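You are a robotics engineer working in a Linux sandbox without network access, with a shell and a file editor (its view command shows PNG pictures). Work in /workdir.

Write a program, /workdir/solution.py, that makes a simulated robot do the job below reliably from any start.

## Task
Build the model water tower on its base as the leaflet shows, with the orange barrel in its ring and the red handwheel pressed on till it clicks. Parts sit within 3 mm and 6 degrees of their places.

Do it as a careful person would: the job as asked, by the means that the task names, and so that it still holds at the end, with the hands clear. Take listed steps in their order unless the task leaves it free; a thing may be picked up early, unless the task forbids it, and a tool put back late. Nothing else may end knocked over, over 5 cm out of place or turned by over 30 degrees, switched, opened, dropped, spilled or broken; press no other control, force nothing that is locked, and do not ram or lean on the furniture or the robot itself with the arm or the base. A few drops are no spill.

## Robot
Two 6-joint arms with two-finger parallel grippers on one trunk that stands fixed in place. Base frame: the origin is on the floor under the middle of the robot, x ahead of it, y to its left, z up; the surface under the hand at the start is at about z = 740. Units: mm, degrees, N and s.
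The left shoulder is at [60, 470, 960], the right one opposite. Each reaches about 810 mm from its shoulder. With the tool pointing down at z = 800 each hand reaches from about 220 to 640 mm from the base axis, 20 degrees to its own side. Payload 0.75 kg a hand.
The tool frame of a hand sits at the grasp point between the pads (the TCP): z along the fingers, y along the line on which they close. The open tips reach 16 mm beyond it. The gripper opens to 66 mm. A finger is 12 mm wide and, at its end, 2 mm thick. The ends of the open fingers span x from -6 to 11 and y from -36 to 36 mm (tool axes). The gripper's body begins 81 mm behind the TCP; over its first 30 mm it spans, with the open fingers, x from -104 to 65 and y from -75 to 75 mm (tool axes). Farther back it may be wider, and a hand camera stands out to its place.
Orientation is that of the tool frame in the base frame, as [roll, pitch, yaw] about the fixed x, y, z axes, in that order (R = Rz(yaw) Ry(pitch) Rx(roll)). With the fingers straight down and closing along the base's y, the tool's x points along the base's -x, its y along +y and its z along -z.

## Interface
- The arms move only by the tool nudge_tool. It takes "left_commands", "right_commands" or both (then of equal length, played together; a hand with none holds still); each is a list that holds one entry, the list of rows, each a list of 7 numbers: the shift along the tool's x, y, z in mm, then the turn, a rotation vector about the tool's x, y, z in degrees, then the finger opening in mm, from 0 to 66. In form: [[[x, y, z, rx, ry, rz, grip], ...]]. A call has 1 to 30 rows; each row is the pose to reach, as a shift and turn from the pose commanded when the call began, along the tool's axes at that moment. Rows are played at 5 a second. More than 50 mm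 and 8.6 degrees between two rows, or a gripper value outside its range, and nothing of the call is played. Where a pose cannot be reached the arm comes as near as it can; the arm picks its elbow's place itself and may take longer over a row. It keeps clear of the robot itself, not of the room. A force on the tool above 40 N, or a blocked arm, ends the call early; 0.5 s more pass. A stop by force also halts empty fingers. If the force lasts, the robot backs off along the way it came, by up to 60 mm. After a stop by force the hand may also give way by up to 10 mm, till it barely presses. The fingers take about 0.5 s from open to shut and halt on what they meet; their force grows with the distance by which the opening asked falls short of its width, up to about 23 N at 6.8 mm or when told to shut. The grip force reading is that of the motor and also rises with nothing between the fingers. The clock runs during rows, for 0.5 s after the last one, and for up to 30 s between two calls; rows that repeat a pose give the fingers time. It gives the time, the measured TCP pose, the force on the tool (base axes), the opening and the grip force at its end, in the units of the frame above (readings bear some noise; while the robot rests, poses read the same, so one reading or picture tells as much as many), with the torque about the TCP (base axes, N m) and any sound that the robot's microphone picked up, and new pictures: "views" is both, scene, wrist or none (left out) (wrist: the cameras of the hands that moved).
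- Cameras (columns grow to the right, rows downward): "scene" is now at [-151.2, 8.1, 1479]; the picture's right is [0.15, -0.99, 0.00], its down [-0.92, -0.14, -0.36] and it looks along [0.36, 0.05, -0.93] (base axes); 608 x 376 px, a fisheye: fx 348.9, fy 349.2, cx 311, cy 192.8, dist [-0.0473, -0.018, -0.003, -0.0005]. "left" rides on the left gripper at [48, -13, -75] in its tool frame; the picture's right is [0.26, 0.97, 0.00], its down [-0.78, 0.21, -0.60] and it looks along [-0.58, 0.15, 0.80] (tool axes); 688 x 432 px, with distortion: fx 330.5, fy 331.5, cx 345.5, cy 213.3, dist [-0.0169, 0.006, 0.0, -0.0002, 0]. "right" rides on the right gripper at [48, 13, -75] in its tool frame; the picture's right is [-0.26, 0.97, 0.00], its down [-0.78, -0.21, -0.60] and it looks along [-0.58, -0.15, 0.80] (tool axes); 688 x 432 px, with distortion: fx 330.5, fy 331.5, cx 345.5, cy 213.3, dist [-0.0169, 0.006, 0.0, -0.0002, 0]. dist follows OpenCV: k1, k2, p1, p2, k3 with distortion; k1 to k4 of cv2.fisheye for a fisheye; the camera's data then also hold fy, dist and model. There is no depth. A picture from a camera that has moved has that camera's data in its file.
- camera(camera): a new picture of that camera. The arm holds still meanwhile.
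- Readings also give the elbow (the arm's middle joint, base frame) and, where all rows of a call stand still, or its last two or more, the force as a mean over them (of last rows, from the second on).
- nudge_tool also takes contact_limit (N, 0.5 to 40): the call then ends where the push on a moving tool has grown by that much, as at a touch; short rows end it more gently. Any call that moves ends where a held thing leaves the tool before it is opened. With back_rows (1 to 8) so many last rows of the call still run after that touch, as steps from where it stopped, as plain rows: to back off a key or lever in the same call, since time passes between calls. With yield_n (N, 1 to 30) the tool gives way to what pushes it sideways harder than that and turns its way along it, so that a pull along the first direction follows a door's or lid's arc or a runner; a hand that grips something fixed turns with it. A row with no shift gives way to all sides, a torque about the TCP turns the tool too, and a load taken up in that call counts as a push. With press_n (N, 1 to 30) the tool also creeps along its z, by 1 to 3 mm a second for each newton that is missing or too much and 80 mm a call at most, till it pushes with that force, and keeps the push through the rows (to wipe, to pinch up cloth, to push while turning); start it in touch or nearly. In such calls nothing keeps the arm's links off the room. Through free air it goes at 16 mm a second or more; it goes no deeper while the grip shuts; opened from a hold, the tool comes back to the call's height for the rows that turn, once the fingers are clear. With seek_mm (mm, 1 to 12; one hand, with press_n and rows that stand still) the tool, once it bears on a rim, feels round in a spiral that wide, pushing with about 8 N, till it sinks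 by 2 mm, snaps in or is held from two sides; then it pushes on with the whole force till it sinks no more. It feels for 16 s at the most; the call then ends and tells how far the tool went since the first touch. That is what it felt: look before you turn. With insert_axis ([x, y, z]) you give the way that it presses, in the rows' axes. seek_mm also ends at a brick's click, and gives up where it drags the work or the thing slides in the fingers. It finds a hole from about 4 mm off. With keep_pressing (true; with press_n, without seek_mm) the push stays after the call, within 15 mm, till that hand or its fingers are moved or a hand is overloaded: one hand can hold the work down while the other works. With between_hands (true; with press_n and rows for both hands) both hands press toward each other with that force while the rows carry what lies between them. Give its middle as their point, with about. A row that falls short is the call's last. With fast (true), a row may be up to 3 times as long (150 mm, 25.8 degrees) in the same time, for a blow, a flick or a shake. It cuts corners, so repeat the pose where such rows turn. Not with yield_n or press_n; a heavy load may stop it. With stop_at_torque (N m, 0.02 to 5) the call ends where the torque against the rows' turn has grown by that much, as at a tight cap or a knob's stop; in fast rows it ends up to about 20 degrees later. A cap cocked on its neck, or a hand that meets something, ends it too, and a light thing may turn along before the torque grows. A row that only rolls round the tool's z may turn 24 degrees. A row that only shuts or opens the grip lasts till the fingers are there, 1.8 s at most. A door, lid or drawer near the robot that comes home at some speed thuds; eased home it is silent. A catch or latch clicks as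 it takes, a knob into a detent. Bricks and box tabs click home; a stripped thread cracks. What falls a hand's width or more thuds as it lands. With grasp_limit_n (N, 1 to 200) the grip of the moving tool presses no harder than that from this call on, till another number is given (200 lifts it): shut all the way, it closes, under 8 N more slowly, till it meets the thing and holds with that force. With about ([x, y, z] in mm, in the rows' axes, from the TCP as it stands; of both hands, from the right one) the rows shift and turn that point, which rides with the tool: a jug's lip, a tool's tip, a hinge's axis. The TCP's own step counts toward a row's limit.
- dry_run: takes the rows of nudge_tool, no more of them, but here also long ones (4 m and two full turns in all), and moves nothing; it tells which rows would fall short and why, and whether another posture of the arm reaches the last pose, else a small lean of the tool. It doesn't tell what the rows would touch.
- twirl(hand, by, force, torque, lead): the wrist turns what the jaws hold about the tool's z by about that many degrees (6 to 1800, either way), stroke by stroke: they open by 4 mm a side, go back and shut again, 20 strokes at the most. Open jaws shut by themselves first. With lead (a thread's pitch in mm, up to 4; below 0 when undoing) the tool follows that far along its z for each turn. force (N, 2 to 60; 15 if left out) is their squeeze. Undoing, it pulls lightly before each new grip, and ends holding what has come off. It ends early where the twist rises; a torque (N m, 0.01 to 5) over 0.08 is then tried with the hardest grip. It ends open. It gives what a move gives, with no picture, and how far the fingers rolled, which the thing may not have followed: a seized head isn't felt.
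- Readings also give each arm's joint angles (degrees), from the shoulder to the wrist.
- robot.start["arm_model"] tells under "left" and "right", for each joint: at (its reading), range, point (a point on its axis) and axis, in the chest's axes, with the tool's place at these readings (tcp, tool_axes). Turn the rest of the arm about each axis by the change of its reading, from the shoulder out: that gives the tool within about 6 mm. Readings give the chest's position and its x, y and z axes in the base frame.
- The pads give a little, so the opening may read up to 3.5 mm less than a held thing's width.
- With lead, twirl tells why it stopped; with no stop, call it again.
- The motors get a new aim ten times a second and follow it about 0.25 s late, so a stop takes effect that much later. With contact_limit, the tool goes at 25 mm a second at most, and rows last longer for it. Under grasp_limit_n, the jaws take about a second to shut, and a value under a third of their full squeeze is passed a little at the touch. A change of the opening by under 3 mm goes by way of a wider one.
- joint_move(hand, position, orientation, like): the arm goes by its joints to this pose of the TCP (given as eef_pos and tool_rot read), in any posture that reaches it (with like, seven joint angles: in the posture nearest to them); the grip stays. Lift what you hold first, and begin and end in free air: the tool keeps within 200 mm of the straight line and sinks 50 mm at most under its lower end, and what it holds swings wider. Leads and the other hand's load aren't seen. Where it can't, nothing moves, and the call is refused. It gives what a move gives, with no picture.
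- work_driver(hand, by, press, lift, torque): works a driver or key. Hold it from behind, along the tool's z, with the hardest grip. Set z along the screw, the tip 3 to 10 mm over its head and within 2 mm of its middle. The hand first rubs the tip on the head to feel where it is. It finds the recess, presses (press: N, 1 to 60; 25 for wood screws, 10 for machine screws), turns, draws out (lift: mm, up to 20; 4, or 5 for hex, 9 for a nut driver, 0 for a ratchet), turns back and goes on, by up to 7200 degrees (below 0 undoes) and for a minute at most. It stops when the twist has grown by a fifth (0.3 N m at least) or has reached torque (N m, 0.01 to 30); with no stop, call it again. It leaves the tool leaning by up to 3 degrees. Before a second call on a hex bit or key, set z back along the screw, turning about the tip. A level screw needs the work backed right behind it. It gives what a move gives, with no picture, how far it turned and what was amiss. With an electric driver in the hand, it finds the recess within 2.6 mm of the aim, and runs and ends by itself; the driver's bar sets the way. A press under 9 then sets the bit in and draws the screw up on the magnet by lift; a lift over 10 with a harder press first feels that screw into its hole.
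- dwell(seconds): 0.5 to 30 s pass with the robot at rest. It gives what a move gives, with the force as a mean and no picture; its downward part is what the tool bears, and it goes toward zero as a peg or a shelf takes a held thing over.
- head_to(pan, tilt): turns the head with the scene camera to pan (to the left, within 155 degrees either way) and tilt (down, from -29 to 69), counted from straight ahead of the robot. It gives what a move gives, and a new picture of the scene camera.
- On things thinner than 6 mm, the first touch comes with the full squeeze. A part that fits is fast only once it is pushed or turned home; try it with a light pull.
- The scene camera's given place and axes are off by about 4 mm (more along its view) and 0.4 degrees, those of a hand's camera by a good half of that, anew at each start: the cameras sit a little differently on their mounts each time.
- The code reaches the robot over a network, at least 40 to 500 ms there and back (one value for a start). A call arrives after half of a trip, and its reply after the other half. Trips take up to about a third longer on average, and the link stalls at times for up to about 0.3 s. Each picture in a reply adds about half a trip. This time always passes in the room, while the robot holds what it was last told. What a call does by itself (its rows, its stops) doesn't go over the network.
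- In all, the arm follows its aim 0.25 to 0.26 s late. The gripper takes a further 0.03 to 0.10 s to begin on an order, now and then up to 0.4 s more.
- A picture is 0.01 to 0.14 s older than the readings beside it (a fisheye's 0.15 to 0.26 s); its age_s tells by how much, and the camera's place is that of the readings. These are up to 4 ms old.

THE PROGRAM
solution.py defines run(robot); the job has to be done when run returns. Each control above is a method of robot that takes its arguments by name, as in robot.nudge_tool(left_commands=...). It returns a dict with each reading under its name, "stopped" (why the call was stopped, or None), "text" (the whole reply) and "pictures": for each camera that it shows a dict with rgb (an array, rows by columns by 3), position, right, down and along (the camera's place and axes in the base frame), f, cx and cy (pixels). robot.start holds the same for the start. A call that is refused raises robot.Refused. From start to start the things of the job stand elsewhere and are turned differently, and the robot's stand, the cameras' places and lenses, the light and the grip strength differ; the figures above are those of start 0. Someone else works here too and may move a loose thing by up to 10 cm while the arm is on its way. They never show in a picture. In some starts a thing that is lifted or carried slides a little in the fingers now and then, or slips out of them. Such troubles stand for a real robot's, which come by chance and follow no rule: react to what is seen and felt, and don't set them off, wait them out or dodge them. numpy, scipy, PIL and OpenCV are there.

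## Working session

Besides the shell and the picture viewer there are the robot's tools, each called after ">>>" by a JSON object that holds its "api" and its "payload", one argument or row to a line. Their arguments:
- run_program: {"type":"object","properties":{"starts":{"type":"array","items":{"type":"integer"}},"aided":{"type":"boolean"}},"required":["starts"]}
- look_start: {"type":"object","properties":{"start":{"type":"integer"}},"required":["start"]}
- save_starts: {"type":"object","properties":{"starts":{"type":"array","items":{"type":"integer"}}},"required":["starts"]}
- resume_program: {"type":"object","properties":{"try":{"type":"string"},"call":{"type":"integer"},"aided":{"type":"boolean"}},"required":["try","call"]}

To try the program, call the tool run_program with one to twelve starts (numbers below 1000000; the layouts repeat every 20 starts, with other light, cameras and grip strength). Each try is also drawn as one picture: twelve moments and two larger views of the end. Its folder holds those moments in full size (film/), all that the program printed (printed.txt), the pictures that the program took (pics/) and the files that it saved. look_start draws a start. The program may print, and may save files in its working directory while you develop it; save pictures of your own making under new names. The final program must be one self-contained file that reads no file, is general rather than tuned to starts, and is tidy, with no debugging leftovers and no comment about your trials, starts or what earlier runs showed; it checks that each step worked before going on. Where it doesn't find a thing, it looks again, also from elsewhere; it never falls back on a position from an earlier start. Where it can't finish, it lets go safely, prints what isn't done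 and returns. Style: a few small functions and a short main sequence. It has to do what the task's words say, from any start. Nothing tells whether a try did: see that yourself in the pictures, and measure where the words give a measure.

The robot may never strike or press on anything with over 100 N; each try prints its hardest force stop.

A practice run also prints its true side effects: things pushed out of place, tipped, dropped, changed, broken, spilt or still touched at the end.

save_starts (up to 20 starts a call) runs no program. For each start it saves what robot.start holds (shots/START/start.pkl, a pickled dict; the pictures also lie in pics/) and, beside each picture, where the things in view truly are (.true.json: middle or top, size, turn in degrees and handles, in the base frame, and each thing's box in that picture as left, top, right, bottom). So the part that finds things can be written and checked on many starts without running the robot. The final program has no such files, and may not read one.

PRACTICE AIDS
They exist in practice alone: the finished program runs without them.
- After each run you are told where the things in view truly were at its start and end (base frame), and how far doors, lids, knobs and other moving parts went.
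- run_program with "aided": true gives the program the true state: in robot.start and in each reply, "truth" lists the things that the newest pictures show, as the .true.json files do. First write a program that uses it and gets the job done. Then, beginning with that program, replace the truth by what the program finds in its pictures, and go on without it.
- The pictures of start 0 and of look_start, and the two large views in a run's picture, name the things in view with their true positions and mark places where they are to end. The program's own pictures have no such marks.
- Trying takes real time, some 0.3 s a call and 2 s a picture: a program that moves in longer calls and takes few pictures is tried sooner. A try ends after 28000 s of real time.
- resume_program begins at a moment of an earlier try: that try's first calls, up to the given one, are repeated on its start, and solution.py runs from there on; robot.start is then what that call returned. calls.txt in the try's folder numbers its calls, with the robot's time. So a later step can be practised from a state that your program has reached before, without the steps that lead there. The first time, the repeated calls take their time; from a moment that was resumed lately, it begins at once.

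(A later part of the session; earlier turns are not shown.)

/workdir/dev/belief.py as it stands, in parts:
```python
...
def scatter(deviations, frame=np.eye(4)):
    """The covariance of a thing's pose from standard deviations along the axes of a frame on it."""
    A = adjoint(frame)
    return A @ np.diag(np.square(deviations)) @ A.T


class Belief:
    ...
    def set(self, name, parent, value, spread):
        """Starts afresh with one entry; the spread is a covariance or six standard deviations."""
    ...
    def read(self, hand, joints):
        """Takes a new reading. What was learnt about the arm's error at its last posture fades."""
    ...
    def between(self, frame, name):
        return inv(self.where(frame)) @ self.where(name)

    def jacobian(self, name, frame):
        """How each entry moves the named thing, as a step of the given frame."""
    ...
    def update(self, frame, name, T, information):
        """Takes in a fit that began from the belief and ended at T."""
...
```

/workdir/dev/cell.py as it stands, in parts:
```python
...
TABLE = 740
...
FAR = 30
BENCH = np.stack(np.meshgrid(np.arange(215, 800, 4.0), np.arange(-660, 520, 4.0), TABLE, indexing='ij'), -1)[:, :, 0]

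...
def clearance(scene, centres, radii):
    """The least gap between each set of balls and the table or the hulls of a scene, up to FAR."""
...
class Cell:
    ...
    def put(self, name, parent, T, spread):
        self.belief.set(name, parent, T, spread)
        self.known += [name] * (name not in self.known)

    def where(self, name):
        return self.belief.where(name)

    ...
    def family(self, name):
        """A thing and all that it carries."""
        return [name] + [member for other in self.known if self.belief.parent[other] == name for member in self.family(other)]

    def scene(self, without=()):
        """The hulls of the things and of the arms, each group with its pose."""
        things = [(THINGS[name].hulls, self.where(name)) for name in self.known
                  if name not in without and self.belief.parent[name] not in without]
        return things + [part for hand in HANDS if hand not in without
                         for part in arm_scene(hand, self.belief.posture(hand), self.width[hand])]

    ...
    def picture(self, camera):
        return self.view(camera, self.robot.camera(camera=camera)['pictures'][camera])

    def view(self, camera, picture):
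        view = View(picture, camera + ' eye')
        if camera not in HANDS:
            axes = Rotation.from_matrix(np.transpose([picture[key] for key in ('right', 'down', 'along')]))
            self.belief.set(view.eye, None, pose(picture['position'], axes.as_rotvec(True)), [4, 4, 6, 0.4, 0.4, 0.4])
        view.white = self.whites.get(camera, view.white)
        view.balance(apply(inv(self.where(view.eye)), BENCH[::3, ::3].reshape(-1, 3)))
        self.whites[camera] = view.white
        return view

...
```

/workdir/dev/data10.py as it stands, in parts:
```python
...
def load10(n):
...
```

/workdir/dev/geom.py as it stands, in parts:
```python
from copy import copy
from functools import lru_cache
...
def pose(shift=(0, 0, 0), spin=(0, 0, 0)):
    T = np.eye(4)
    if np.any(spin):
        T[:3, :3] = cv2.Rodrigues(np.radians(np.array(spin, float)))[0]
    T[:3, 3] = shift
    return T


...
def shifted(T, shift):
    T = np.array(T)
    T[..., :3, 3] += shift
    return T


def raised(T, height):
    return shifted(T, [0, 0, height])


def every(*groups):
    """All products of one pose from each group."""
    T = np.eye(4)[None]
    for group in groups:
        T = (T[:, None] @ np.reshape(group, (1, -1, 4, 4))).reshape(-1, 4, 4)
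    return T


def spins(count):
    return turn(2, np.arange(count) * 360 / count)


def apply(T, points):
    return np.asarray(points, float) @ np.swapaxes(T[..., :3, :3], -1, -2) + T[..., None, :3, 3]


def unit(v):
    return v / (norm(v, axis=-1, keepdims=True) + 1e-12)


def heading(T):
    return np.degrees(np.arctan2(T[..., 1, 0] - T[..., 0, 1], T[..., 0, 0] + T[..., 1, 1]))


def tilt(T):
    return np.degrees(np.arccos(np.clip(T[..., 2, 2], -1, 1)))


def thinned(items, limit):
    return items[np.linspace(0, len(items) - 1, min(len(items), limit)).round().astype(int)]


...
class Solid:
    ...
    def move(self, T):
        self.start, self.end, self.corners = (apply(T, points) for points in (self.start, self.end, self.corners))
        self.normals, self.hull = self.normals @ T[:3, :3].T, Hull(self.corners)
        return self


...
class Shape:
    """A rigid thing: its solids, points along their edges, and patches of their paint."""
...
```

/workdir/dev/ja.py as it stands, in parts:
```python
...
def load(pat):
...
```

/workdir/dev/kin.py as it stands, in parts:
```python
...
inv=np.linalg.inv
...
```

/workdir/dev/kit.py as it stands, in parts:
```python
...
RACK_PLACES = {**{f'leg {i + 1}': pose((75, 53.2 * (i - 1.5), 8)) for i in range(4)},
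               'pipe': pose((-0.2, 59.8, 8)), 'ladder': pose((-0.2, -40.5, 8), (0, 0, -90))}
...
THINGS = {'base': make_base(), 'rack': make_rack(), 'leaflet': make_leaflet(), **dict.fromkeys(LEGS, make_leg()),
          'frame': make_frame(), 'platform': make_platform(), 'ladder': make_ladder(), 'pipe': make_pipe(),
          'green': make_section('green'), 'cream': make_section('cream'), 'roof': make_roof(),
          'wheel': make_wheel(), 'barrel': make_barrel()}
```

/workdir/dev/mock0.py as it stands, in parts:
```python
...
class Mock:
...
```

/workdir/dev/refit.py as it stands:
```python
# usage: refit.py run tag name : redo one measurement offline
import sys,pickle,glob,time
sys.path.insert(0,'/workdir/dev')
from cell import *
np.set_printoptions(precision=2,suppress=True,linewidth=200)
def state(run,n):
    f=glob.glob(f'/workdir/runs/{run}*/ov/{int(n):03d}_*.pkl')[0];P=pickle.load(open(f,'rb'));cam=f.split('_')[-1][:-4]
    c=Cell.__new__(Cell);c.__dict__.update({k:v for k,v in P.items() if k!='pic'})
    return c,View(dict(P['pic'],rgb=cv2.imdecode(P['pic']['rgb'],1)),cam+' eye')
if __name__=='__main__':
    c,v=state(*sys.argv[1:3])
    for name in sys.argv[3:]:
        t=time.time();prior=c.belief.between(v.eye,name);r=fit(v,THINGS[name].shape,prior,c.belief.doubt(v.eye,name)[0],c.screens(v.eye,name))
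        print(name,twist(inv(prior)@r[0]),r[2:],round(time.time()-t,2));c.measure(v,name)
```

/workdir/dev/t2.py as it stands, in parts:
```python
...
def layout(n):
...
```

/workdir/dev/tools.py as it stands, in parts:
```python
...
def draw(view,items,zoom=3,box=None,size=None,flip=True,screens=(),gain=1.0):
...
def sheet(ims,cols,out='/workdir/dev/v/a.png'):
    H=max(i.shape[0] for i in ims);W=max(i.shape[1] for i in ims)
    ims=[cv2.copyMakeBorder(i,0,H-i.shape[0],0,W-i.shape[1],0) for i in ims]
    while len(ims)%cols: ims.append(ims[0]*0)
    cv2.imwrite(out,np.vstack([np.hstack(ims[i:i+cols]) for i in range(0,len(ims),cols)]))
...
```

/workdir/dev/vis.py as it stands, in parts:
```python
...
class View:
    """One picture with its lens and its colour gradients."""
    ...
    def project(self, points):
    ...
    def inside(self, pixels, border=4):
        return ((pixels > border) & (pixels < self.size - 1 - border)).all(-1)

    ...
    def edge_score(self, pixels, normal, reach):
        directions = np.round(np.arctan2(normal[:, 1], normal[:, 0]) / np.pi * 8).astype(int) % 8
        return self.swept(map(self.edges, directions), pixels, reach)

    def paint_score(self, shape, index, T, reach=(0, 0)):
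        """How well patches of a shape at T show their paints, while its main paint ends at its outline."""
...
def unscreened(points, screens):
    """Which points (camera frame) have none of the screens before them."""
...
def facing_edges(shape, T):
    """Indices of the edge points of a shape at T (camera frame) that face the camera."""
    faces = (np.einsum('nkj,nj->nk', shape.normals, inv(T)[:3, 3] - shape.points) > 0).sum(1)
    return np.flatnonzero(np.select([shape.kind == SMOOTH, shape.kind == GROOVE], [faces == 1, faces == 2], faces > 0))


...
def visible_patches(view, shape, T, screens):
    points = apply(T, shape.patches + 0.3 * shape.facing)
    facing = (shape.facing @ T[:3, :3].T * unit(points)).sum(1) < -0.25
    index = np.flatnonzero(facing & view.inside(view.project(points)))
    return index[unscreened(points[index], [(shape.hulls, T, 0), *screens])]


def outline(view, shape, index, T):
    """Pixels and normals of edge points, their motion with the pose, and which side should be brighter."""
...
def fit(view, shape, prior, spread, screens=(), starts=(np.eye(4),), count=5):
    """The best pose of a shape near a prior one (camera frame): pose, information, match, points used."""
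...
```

View /workdir/dev/v/a.png

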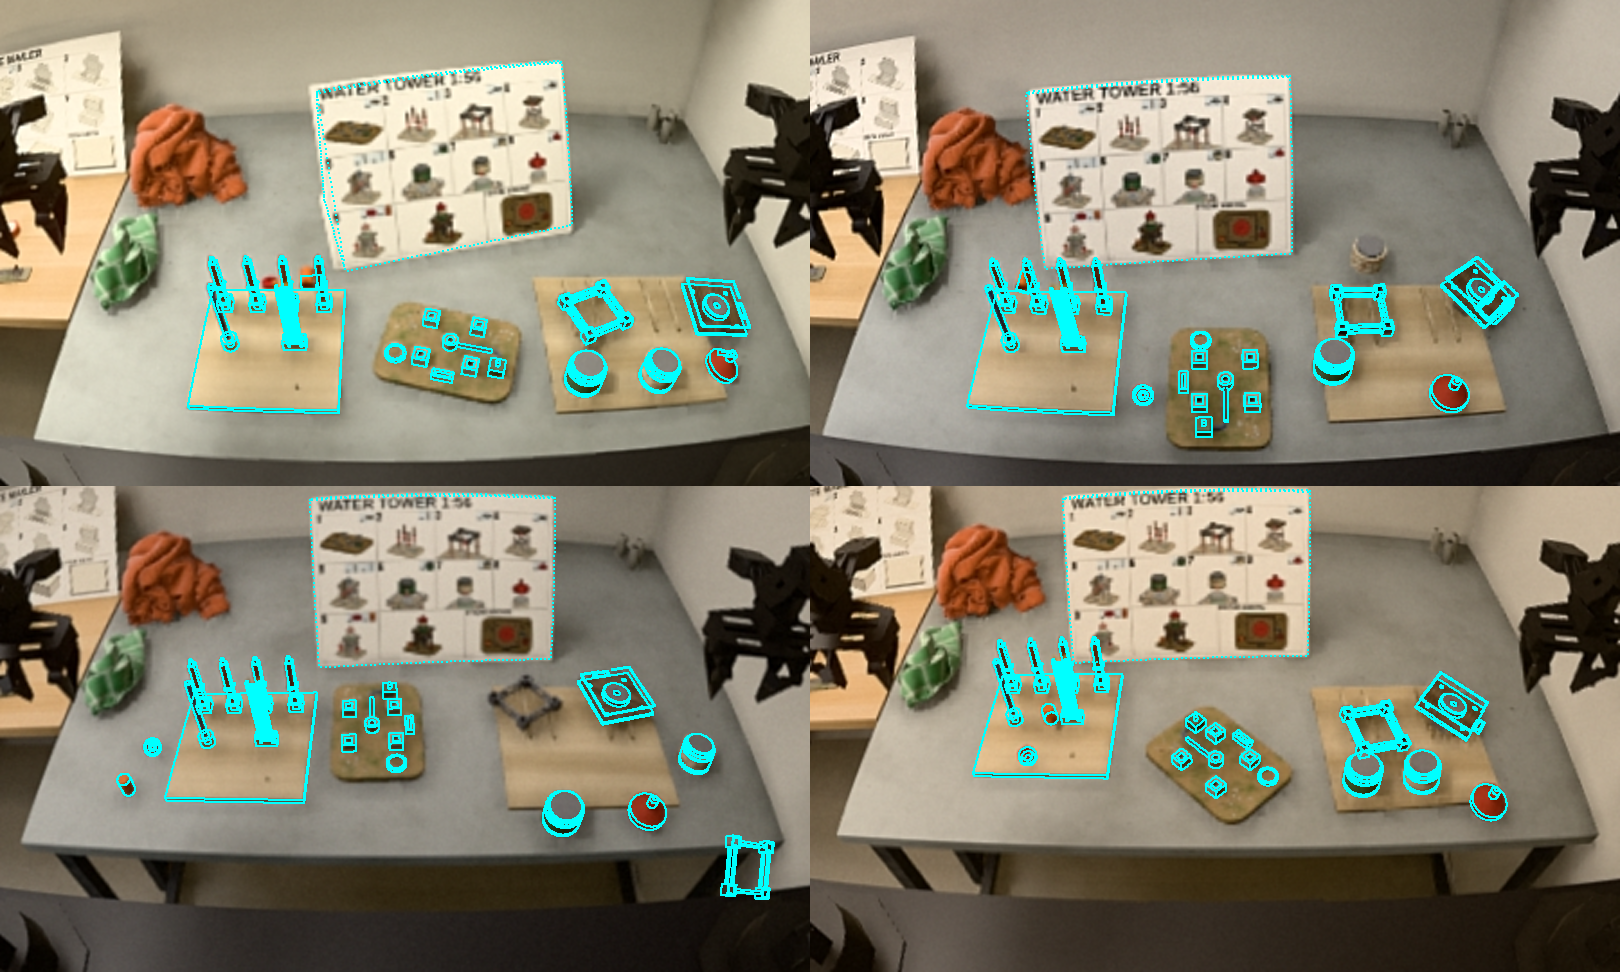

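```bash
cd /workdir/dev; cat > find.py <<'E'
from cell import *


# ---------------------------------------------------------------- finding loose things

TILE = 30
HEAD_POSES = [(0, 48), (25, 58), (-25, 58)]
Sighting = namedtuple('Sighting', 'score guess spread seen information')


def whole_shape(cell, name):
    """The shape of a thing with all that it carries."""
    if len(cell.family(name)) == 1:
        return THINGS[name].shape
    return Shape([copy(solid).move(cell.belief.between(name, member))
                  for member in cell.family(name) for solid in THINGS[member].shape.solids], 3)


def middle_of(shape, T):
    return apply(T, shape.patches).mean(-2)


def rough_spread(name, T, shift):
    """The covariance of a pose that is known only roughly; the thing rests on the table or on something flat."""
    thing = THINGS[name]
    level = inv(T) @ pose(middle_of(thing.shape, T))
    spread = scatter([shift, shift, thing.lean + 1, thing.lean, thing.lean, min(10, 500 / thing.shape.radius)], level)
    keep = np.diag([1, 1, 1, 1, 1, 0.01 if thing.round else 1])
    return keep @ spread @ keep + 0.01 * np.eye(6)


def tile_places(view, eye):
    """Places on the table that lie about a tile apart in a picture."""
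    pixels = view.project(apply(inv(eye), BENCH))
    places, tiles = BENCH[view.inside(pixels)], pixels[view.inside(pixels)] / (2 * TILE - 4)
    order = np.argsort(norm(tiles % 1 - 0.5, axis=1))
    return places[order][np.unique(tiles[order].astype(int), axis=0, return_index=True)[1]]


def resting_poses(thing, rests):
    """The poses in which a thing can lie with its middle over the origin."""
    poses = np.vstack([every(spins(24)[:24 // thing.turns if tilt(rest) % 180 < 1 else 24], rest) for rest in rests])
    return shifted(poses, middle_of(thing.shape, poses) * [-1, -1, 0])


def matches(view, eye, shape, T):
    """The best shifts along the table of a shape at T, within a tile of the picture: (score, pose)."""
    seen = inv(eye) @ T
    patches = np.flatnonzero((shape.facing @ seen[:3, :3].T * unit(apply(seen, shape.patches))).sum(1) < -0.25)
    paint = view.paint_score(shape, thinned(patches, 60), seen, (TILE, TILE))
    index = facing_edges(shape, seen) if paint.max() > 0.25 else []
    if len(index) < 12:
        return []
    score = paint * view.edge_score(*outline(view, shape, thinned(index, 120), seen)[:2], (TILE, TILE))
    middle, *moves = view.project(apply(inv(eye), middle_of(shape, T) + np.eye(3, k=-1)))
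    back = np.linalg.pinv(np.array(moves) - middle)
    rows, columns = np.nonzero(score == cv2.dilate(score, np.ones((5, 5))))
    return [(score[y, x], shifted(T, [*(2 * np.array([x, y]) - TILE) @ back, 0]))
            for y, x in sorted(zip(rows, columns), key=lambda at: -score[at])[:2]]


def likely_poses(cell, view, name, shape, count=10):
    """The poses, clear of other things, in which a thing would look most like some part of a picture."""
    thing, eye = THINGS[name], cell.where(view.eye)
    rests = raised(resting_poses(thing, thing.rests), thing.lean * (thing.lean > 1))
    trials = [match for place, T in product(tile_places(view, eye), rests) for match in matches(view, eye, shape, shifted(T, place))]
    screens, poses = [(hulls, T, -1) for hulls, T, _ in cell.screens(view.eye, cell.family(name))], []
    for _, T in sorted(trials, key=lambda match: -match[0])[:300]:
        middle = middle_of(shape, T)
        if sum(norm(middle_of(shape, other) - middle) < shape.radius for other in poses) < 4 \
                and unscreened(apply(inv(eye), [middle]), screens)[0]:
            poses.append(T)
        if len(poses) == count:
            break
    return poses


def sightings(cell, view, name, hints=()):
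    """Where a picture seems to show a loose thing, the best first."""
    shape, eye = whole_shape(cell, name), cell.where(view.eye)
    screens, others, found = cell.screens(view.eye, cell.family(name)), cell.scene(cell.family(name)), []
    for guess in [*hints, *likely_poses(cell, view, name, shape)]:
        spread, J = rough_spread(name, guess, 4 + 0.06 * shape.radius), cell.belief.jacobian(view.eye, guess)
        T, information, edges, count = fit(view, shape, inv(eye) @ guess, spread + J @ cell.belief.cov @ J.T, screens)
        paint = view.paint_score(shape, visible_patches(view, shape, T, screens), T).item()
        overlap = np.mean(clearance(others, apply(eye @ T, shape.patches)[:, None], 0) < -4)
        score = edges * paint * min(1, count / 40) * (1 - overlap) * view.inside(view.project(apply(T, shape.patches))).mean()
        found.append(Sighting(score, guess, spread, T, information))
    return sorted(found, key=lambda sighting: -sighting.score)


def adopt(cell, view, name, sighting):
    cell.put(name, None, sighting.guess, sighting.spread)
    cell.belief.update(view.eye, name, sighting.seen, sighting.information)
E
python3 - <<'E'
import re
s=open('/workdir/dev/cell.py').read()
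s=s.replace("BENCH = np.stack(np.meshgrid(np.arange(215, 800, 4.0), np.arange(-660, 520, 4.0), TABLE, indexing='ij'), -1)[:, :, 0]","BENCH = np.array(list(product(range(215, 800, 4), range(-660, 520, 4), [TABLE])), float)")
s=s.replace("BENCH[::3, ::3].reshape(-1, 3)","BENCH[::9]")
open('/workdir/dev/cell.py','w').write(s)
s=open('/workdir/dev/geom.py').read()
s=s.replace("from copy import copy","from collections import namedtuple\nfrom copy import copy")
open('/workdir/dev/geom.py','w').write(s)
E
cat > tf2.py <<'E'
# hand-camera confirmation scores: true place against the best other place
import sys,time
from find import *
import mock0,t2
from data10 import load10
from tools import draw,sheet
cv2.setNumThreads(1)
for n in map(int,sys.argv[1:]):
    D=load10(n);c=Cell(mock0.Mock(n));P=t2.layout(n);P.update({k:v[0] for k,v in D['P'].items() if k in THINGS and k not in RACK_PLACES})
    for k in c.belief.value:
        if k in D['belief'].value: c.belief.value[k]=D['belief'].value[k]
    c.belief.cov*=.02;seen=set();ims=[];out=[]
    for e in D['log']:
        if e['h']=='scene' or e['tag'] in seen: continue
        seen.add(e['tag']);c.belief.joints=dict(e['q']);v=c.view(e['h'],e['pic']);eye=c.where(v.eye);s=e['tag'][:12]+': ';t=time.time()
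        for name in ['base','rack','platform','frame','green','cream','roof','wheel','barrel']:
            if name not in P: continue
            c.known=[];f=sightings(c,v,name);sh=THINGS[name].shape
            err=[norm((middle_of(sh,eye@x.seen)-middle_of(sh,P[name]))[:2]) for x in f];good=[x for x,d in zip(f,err) if d<25];bad=[x for x,d in zip(f,err) if d>=25]
            m=apply(inv(eye),[middle_of(sh,P[name])]);inview=v.inside(v.project(m),60)[0] and norm(m)<300
            if inview: s+=f"{name[:3]}={good[0].score*100 if good else 0:.0f}"+(f"y{(heading(eye@good[0].seen)-heading(P[name])+180)%360-180:.0f}" if good and name=='platform' else '')+' '
            if bad and bad[0].score>.15: s+=f"({name[:3]} {bad[0].score*100:.0f}) "
        print(n,s,f'{time.time()-t:.0f}s',flush=True)
E
export OMP_NUM_THREADS=1; (timeout 500 python3 tf2.py 3 > /tmp/a.txt 2>&1 & timeout 500 python3 tf2.py 13 > /tmp/b.txt 2>&1; wait); cat /tmp/a.txt /tmp/b.txt
```

```text
3 start: (rac 17) (gre 17) (cre 21) (roo 17) (whe 28) (bar 35)  18s
3 base: bas=49 (bas 27) (fra 16) (whe 16) (bar 20)  20s
3 rack: rac=23 (gre 26) (whe 34) bar=0 (bar 27)  16s
3 leg 1: rac=18 (bar 26)  15s
3 leg 3: rac=10 whe=56 (bar 22)  17s
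3 pipe: (gre 19)  14s
3 ladder: rac=23 (gre 20) (whe 35) (bar 29)  15s
3 wheel: (bas 16) rac=0 (pla 26) (fra 34) (cre 21) whe=48 (whe 34) bar=53 (bar 27)  16s
3 barrel: (bas 18) rac=0 (pla 16) (gre 17) (cre 15) (roo 34) whe=63 (whe 24) bar=66 (bar 35)  19s
3 frame: fra=30 gre=0 (gre 23) cre=26 (roo 18)  20s
3 platform: pla=0 (pla 35) roo=49  18s
3 green: fra=23 gre=37 (gre 38) (cre 20) (whe 18) (bar 22)  21s
3 cream: (gre 27) cre=27 roo=57  17s
3 roof: roo=41  13s
13 start: (whe 32) (bar 26)  18s
13 base: bas=43 (cre 26) whe=0 (whe 23) (bar 15)  21s
13 rack: rac=21 (pla 27) (fra 19) (gre 20) (bar 22)  15s
13 leg 1: bar=54 (bar 28)  16s
13 leg 3: (whe 37) bar=0 (bar 25)  15s
13 pipe: rac=19 (pla 17) (fra 25) (gre 23) (cre 23) (whe 26) bar=23 (bar 16)  18s
13 ladder: (bas 22) (gre 29) (roo 48) (whe 24) (bar 35)  17s
13 wheel: bas=46 whe=61 (bar 16)  18s
13 barrel: (cre 26) bar=56 (bar 34)  19s
13 frame: fra=37 (gre 15) cre=0 (cre 18) roo=67 (whe 16)  18s
13 platform: pla=30y-1 (gre 18)  19s
13 green: fra=30 (fra 19) gre=38 (gre 17) (cre 18) roo=60  18s
13 cream: pla=0 (gre 30) cre=36  14s
13 roof: roo=42  15s
```

```bash
cd /workdir/dev; python3 - <<'E'
s=open('/workdir/dev/find.py').read()
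s=s.replace("        found.append(Sighting(score, guess, spread, T, information))","        found.append(Sighting(score, guess, spread, T, information))\n        DEV[score] = edges, paint, count  # DEV")
s=s.replace("TILE = 30\n","TILE = 30\nDEV = {}  # DEV\n")
open('/workdir/dev/find.py','w').write(s)
E
cat > tf2.py <<'E'
# hand-camera confirmation scores: saves the candidates (true and false) for tf3.py
import sys,time,pickle
from find import *
import mock0,t2
from data10 import load10
cv2.setNumThreads(1)
for n in map(int,sys.argv[1:]):
    D=load10(n);c=Cell(mock0.Mock(n));P=t2.layout(n);P.update({k:v[0] for k,v in D['P'].items() if k in THINGS and k not in RACK_PLACES})
    for k in c.belief.value:
        if k in D['belief'].value: c.belief.value[k]=D['belief'].value[k]
    c.belief.cov*=.02;seen=set();out=[]
    for e in D['log']:
        if e['h']=='scene' or e['tag'] in seen: continue
        seen.add(e['tag']);c.belief.joints=dict(e['q']);v=c.view(e['h'],e['pic']);eye=c.where(v.eye)
        for name in ['platform','frame','green','cream','roof','wheel','barrel']:
            if name not in P: continue
            f=sightings(c,v,name);sh=THINGS[name].shape
            err=[norm((middle_of(sh,eye@x.seen)-middle_of(sh,P[name]))[:2]) for x in f];good=[(x,d) for x,d in zip(f,err) if d<25];bad=[(x,d) for x,d in zip(f,err) if d>=25]
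            for x,d in good[:1]+bad[:1]: out.append(dict(n=n,tag=e['tag'],name=name,err=d,x=tuple(x),dev=DEV[x.score],pic=e['pic'],white=v.white,eye=eye,screens=c.screens(v.eye,[name])))
    pickle.dump(out,open(f'/tmp/cand{n}.pkl','wb'))
E
export OMP_NUM_THREADS=1; (timeout 560 python3 tf2.py 3 9 > /tmp/a.txt 2>&1 & timeout 560 python3 tf2.py 13 > /tmp/b.txt 2>&1; wait); cat /tmp/a.txt /tmp/b.txt
cat > tf3.py <<'E'
import pickle,sys
from find import *
from tools import draw,sheet
C=sum([pickle.load(open(f'/tmp/cand{n}.pkl','rb')) for n in(3,9,13)],[]);ims=[]
for name in ['platform','frame','green','cream','roof','wheel','barrel']:
    good=sorted([c for c in C if c['name']==name and c['err']<25 and c['tag']==name],key=lambda c:c['x'][0])[:2];bad=sorted([c for c in C if c['name']==name and c['err']>=25],key=lambda c:-c['x'][0])[:6]
    for c in (good+bad+bad)[:8]:
        im=draw(View(c['pic']),[(THINGS[name].shape,c['x'][3])],size=190,screens=c['screens']);e,p,k=c['dev']
        cv2.putText(im,f"{c['x'][0]*100:.0f}={e*100:.0f}x{p*100:.0f} n{k}",(2,14),0,.5,(0,255,0) if c['err']<25 else (0,255,255),2);ims.append(im)
sheet(ims,8)
E
python3 tf3.py
```

```text
(no output)
```

View /workdir/dev/v/a.png

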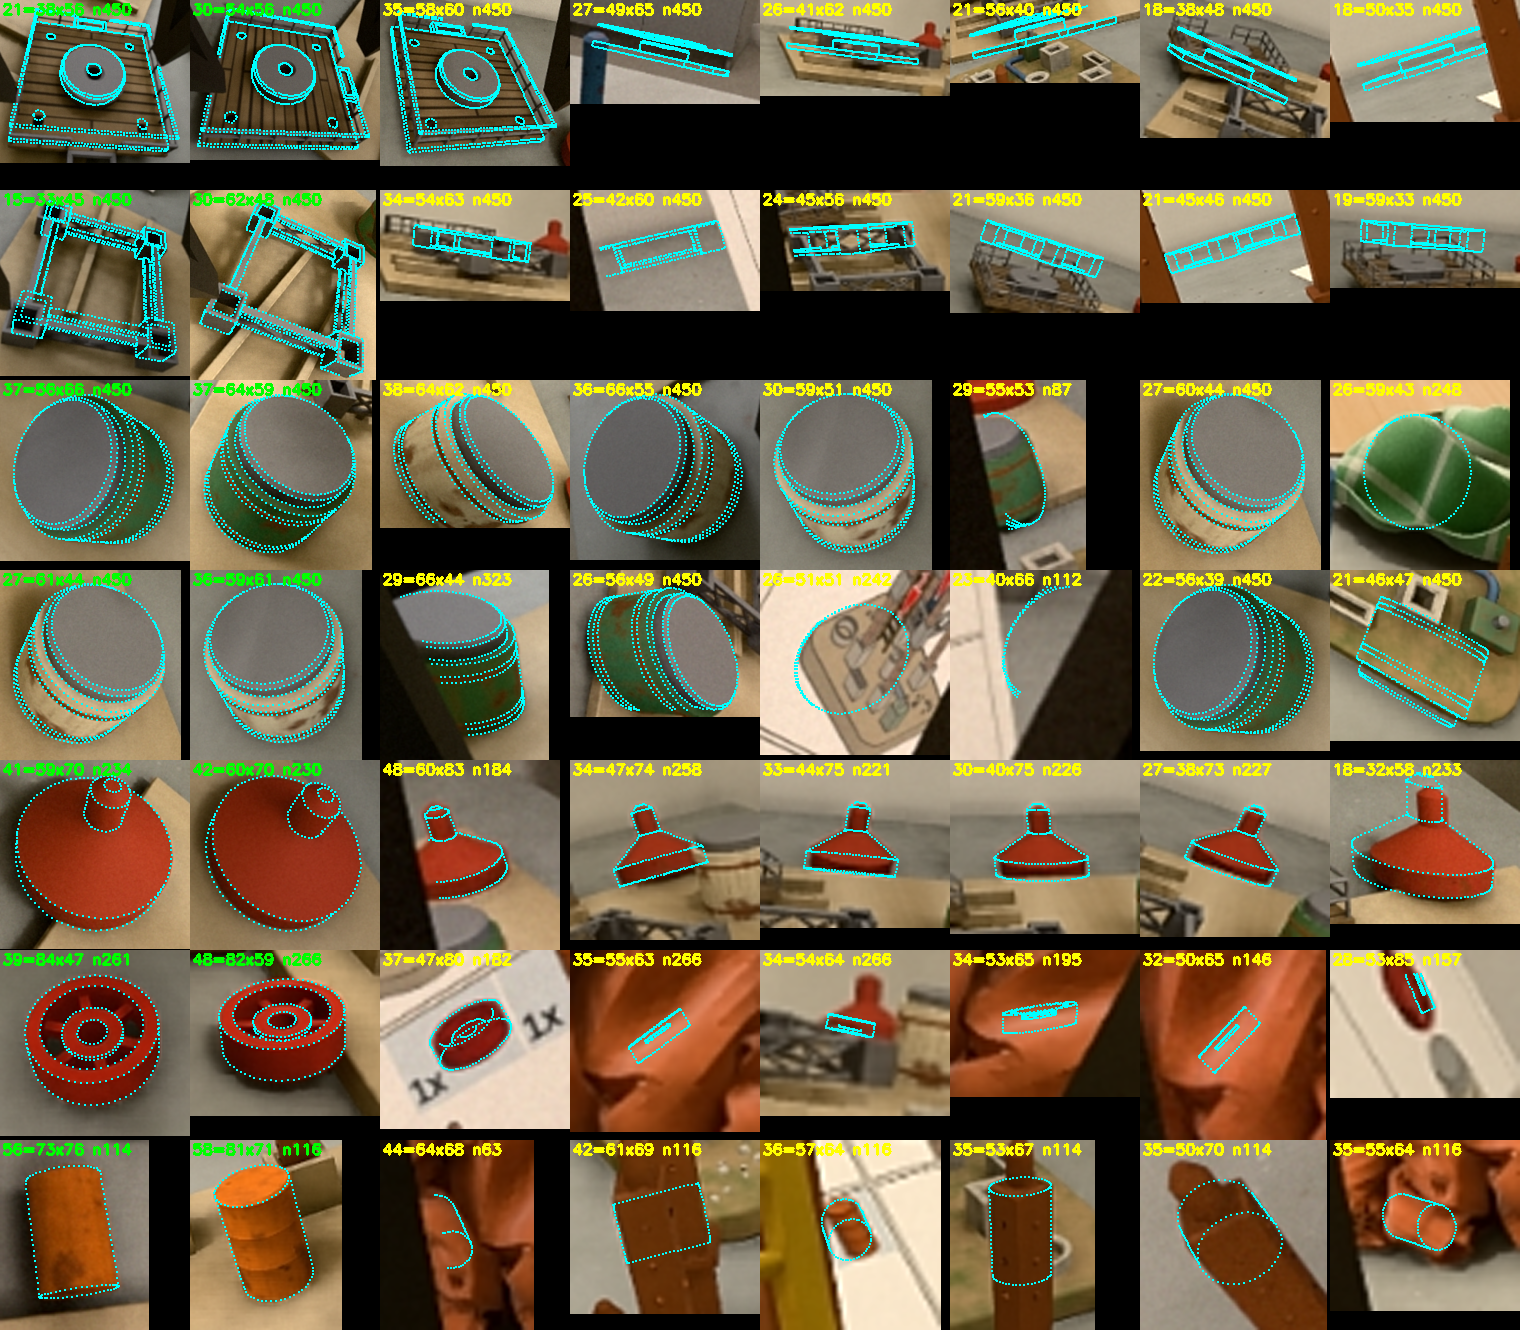

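```bash
cd /workdir/dev; cat > pc1.py <<'E'
# colour samples on the patches of accepted fits in runs: pc1.py run...
import sys,pickle,glob,os
from cell import *
import mock0
np.set_printoptions(precision=2,suppress=True,linewidth=220)
from refit import state
S={}
c=Cell(mock0.Mock(0))
for run in sys.argv[1:]:
    for f in sorted(glob.glob(f'/workdir/runs/{run}/ov/*.fit'))[::2]:
        P=pickle.load(open(f[:-3]+'pkl','rb'));c.belief,c.known,c.width=P['belief'],P['known'],P['width'];cam=f.split('_')[-1][:-4]
        v=c.view(cam,dict(P['pic'],rgb=cv2.imdecode(P['pic']['rgb'],1)))
        for name,prior,T,r in pickle.load(open(f,'rb')):
            if r:
                sh=THINGS[name].shape;i=visible_patches(v,sh,T,c.screens(v.eye,[name]));x,y=v.project(apply(T,sh.patches[i])).astype(int).T
                for p,col in zip(sh.paints[i],v.colours[y,x]-v.white): S.setdefault((name[:3],p),[]).append(col)
for n in(3,9,13):
    for k in pickle.load(open(f'/tmp/cand{n}.pkl','rb')):
        if k['err']<25 and k['x'][0]>.25:
            v=View(k['pic']);sh=THINGS[k['name']].shape;T=k['x'][3];i=visible_patches(v,sh,T,k['screens']);x,y=v.project(apply(T,sh.patches[i])).astype(int).T
            for p,col in zip(sh.paints[i],v.colours[y,x]-k['white']): S.setdefault((k['name'][:3],p),[]).append(col)
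pickle.dump(S,open('/tmp/cols.pkl','wb'))
im=np.full((900,1500,3),255,np.uint8);keys=[k for k in S if len(S[k])>60]
for j,k in enumerate(sorted(keys)):
    a=np.array(S[k]);print(k,len(a),*[np.percentile(a[:,i],[10,50,90]) for i in range(3)])
E
python3 pc1.py 014_start16 014_start9
```

```text
Traceback (most recent call last):
  File "/workdir/dev/pc1.py", line 15, in <module>
    sh=THINGS[name].shape;i=visible_patches(v,sh,T,c.screens(v.eye,[name]));x,y=v.project(apply(T,sh.patches[i])).astype(int).T
                                                   ~~~~~~~~~^^^^^^^^^^^^^^
  File "/workdir/dev/cell.py", line 239, in screens
    scene = [(THINGS[name].hulls, self.where(name)) for name in self.known if name not in without]
              ~~~~~~^^^^^^
KeyError: 'board'
```

```bash
cd /workdir/dev; sed -i "s/P\['belief'\],P\['known'\],P\['width'\]/P['belief'],[k for k in P['known'] if k!='board'],P['width']/" pc1.py; python3 pc1.py 014_start16 014_start9
```

```text
('bar', np.str_('orange')) 291 [0.61 0.67 0.74] [-2.11 -1.62 -0.99] [-1.24 -0.58 -0.22]
('bas', np.str_('blue')) 458 [-0.54 -0.28 -0.03] [-0.09  0.26  0.36] [-1.5  -0.58 -0.31]
('bas', np.str_('green')) 389 [-0.38 -0.2   0.03] [-1.31 -0.48 -0.25] [-1.85 -0.95 -0.57]
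('bas', np.str_('ground')) 2638 [0.07 0.15 0.2 ] [-0.69 -0.42 -0.27] [-0.89 -0.42 -0.09]
('bas', np.str_('steel')) 124 [-0.17 -0.03  0.08] [-0.57 -0.14  0.05] [-1.9  -1.22 -0.36]
('bas', np.str_('stone')) 4302 [0.04 0.09 0.19] [-0.65 -0.14 -0.05] [-1.56 -0.56  0.09]
('cre', np.str_('cream')) 302 [0.08 0.16 0.49] [-0.86 -0.33 -0.14] [-1.13 -0.38  0.17]
('cre', np.str_('rust')) 76 [0.23 0.41 0.69] [-1.41 -0.69 -0.31] [-1.61 -0.83 -0.25]
('cre', np.str_('steel')) 498 [0.01 0.02 0.06] [-0.03  0.04  0.06] [-0.73 -0.29 -0.01]
('fra', np.str_('steel')) 2542 [0.01 0.06 0.18] [-0.37 -0.05  0.05] [-1.78 -0.81 -0.21]
('gre', np.str_('green')) 444 [-0.67 -0.08  0.5 ] [-1.39 -0.75 -0.44] [-1.53 -1.01 -0.63]
('gre', np.str_('rust')) 119 [-0.05  0.3   0.71] [-1.49 -0.88 -0.58] [-1.58 -1.01 -0.65]
('gre', np.str_('steel')) 709 [-0.01  0.01  0.02] [-0.04  0.04  0.06] [-0.78 -0.22 -0.01]
('lad', np.str_('yellow')) 303 [0.23 0.26 0.29] [-2.57 -1.91 -0.94] [-0.66 -0.39 -0.16]
('leg', np.str_('rust')) 1185 [0.61 0.68 0.81] [-1.65 -1.21 -0.82] [-1.85 -1.1  -0.6 ]
('pip', np.str_('blue')) 100 [-1.26 -0.76 -0.42] [0.32 0.4  0.52] [-1.52 -0.99 -0.61]
('pla', np.str_('dark')) 286 [0.08 0.28 0.48] [-0.97 -0.44 -0.06] [-3.06 -1.56 -0.7 ]
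('pla', np.str_('deck')) 828 [0.13 0.23 0.31] [-0.67 -0.39 -0.16] [-1.33 -0.73 -0.39]
('pla', np.str_('steel')) 1354 [0.   0.02 0.12] [-0.15  0.01  0.05] [-1.21 -0.35 -0.06]
('rac', np.str_('wood')) 544 [0.11 0.15 0.25] [-0.67 -0.26 -0.17] [-0.86 -0.28  0.08]
('roo', np.str_('brick')) 890 [0.81 1.1  1.26] [-1.19 -0.65 -0.35] [-1.02 -0.64 -0.35]
('whe', np.str_('red')) 275 [0.9  1.39 1.92] [-0.88 -0.4  -0.18] [-1.41 -0.78 -0.45]
```

```bash
cd /workdir/dev; python3 - <<'E'
import re,numpy as np
np.set_printoptions(precision=2,suppress=True)
S={}
for r in('014_start16','014_start9'):
    for l in open(f'/workdir/runs/{r}/log.txt'):
        m=re.search(r'see \S+ (\D+?) ?\d? (True|False|None) m([\d.]+) n(\d+)',l)
        if m and m[2]!='None': S.setdefault(m[1],[]).append(float(m[3]))
for k,v in S.items(): print(k,len(v),np.percentile(v,[0,10,50,90]))
E
sed -n 1,60p /workdir/runs/014_start16/log.txt | cut -c1-170
```

```text
base 105 [0.04 0.29 0.57 0.71]
rack 4 [0.47 0.48 0.53 0.56]
leg 84 [0.42 0.47 0.56 0.65]
frame 18 [0.47 0.52 0.55 0.6 ]
platform 23 [0.31 0.41 0.54 0.59]
ladder 13 [0.51 0.52 0.53 0.63]
pipe 15 [0.15 0.35 0.73 0.82]
green 17 [0.29 0.35 0.56 0.72]
cream 13 [0.05 0.15 0.6  0.7 ]
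roof 9 [0.61 0.62 0.64 0.7 ]
wheel 1 [0.77 0.77 0.77 0.77]
   0.0 #0  restart left
   1.2 #1  restart right
   2.3 #2  inspect left base 3 220
   2.3 #2   set_grip left 66
   2.3 #2   travel left
   8.9 #4   see 004_left base True m0.71 n450 d[-4.9  1.4 -3.5  0.8  1.3 -1.2] sd[15.1 15.4 12.3  2.6  2.5  4.2] 
   8.9 #4   set_grip left 66
   8.9 #4   travel left
  13.8 #6   see 006_left base True m0.74 n450 d[ 1.  -1.3 -1.1 -0.4  0.1 -0.3] sd[2.7 1.7 1.5 0.7 0.4 0.4] 
  13.8 #6   set_grip left 66
  13.8 #6   travel left
  18.2 #8   see 008_left base True m0.70 n450 d[ 0.3 -0.1  0.1  0.1 -0.  -0. ] sd[1.  0.7 0.6 0.2 0.3 0.2] 
  18.2 #8  park left
  18.2 #8   travel left
  22.9 #9  inspect right base 3 220
  22.9 #9   set_grip right 66
  22.9 #9   travel right
  25.4 #11   see 011_right base True m0.71 n450 d[ 0.1  1.8 -2.4  1.1 -2.9  4.5] sd[16.3 15.7 11.6  2.5  2.5  3. ] 
  25.4 #11   set_grip right 66
  25.4 #11   travel right
  31.5 #13   see 013_right base True m0.71 n450 d[ 0.4 -0.8  0.1 -0.  -0.1  0. ] sd[1.3 1.2 1.2 0.4 0.4 0.2] 
  31.5 #13   set_grip right 66
  31.5 #13   travel right
  35.8 #15   see 015_right base True m0.63 n450 d[ 0.4  0.4  0.2  0.1 -0.  -0. ] sd[1.5 1.  0.7 0.2 0.2 0.2] 
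  35.8 #15  park right
  35.8 #15   travel right
  40.8 #16  inspect left rack 2 220
  40.8 #16   set_grip left 66
  40.8 #16   travel left
  43.5 #18   see 018_left rack True m0.47 n450 d[ 0.7  0.3 -0.1  0.2  0.1  0.7] sd[6.4 6.2 2.6 0.5 0.5 3. ] 
  43.5 #18   set_grip left 66
  43.5 #18   travel left
  49.2 #20   see 020_left rack True m0.51 n450 d[ 0.9  1.3  1.  -0.1 -0.2 -0. ] sd[1.1 1.4 1.1 0.3 0.3 0.2] 
  49.2 #20  CHECKPOINT survey 20
  49.2 #20  transfer leg 1
  49.2 #20   inspect left leg 1
  49.2 #20    set_grip left 66
  49.2 #20    travel left
  53.9 #22    see 022_left leg 1 True m0.52 n224 d[-0.5  1.  -0.3  0.3 -0.2 -0.3] sd[1.2 1.2 0.5 2.  2.  2. ] 
  53.9 #22   pick left leg 1 10
  53.9 #22    travel left
  62.0 #25    see 025_left leg 1 True m0.50 n223 d[ 0.8  0.   0.2 -0.  -0.2  0.2] sd[0.7 0.7 0.5 0.3 0.4 0.6] 
  62.0 #25    set_grip left 26
  65.5 #27    slide left by [ -0.  -11.8 -27.4] miss [-0.1  1.6 -2.3] [ 0.5  0.4 -0. ] F[-3.4  2.4  0.4] w26.1
  65.5 #28    see 028_left leg 1 True m0.54 n224 d[ 0.2  0.2 -0.1  0.   0.   0.1] sd[0.4 0.3 0.4 0.1 0.2 0.4] 
  65.5 #28    set_grip left 26
  67.2 #29    slide left by [  0.2  -7.8 -14.6] miss [1.9 0.6 0.3] [ 0.  -0.1  0.1] F[ 2.3 -0.1  1.7] w26.1
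  68.3 #30    slide left by [-1.9 -0.6 -0.3] miss [0.6 0.5 2.4] [-0.2 -0.4 -0.1] F[ 6.8 -3.5 -1.1] w26.1
  69.3 #31    slide left by [-0.6 -0.5 -2.4] miss [-0.   0.7  0.1] [ 0.  -0.2 -0.1] F[-3.1  1.7  1.3] w26.1
  69.3 #31    set_grip left 0
  72.6 #33    slide left by [ 0.  0. 30.] miss [ 0.  -1.  -0.7] [-0.   0.  -0.1] F[ 0.8  0.3 -2.4] w8.7
  72.6 #34   see 034_left leg 1 True m0.55 n229 d[ 0.2  0.2  0.9  0.1 -0.1  0.4] sd[4.  1.9 1.  1.2 2.5 1.2] 
  72.6 #34   place left leg 1
  72.6 #34    watch left leg 1 [base 16.1]
  72.6 #34     set_grip right 66
  72.6 #34     travel right
  77.0 #36    see 036_right base True m0.71 n450 d[ 0.1  0.3  0.1  0.1  0.  -0.1] sd[1.  1.  0.7 0.2 0.2 0.5] 
  77.0 #36    travel left
  80.4 #37    pass_gate left leg 1 [base 16.1] 0
  80.4 #38     see 038_right base True m0.70 n450 d[ 0.2  0.1 -0.   0.  -0.  -0.1] sd[0.3 0.2 0.2 0.1 0.1 0.1] 
```

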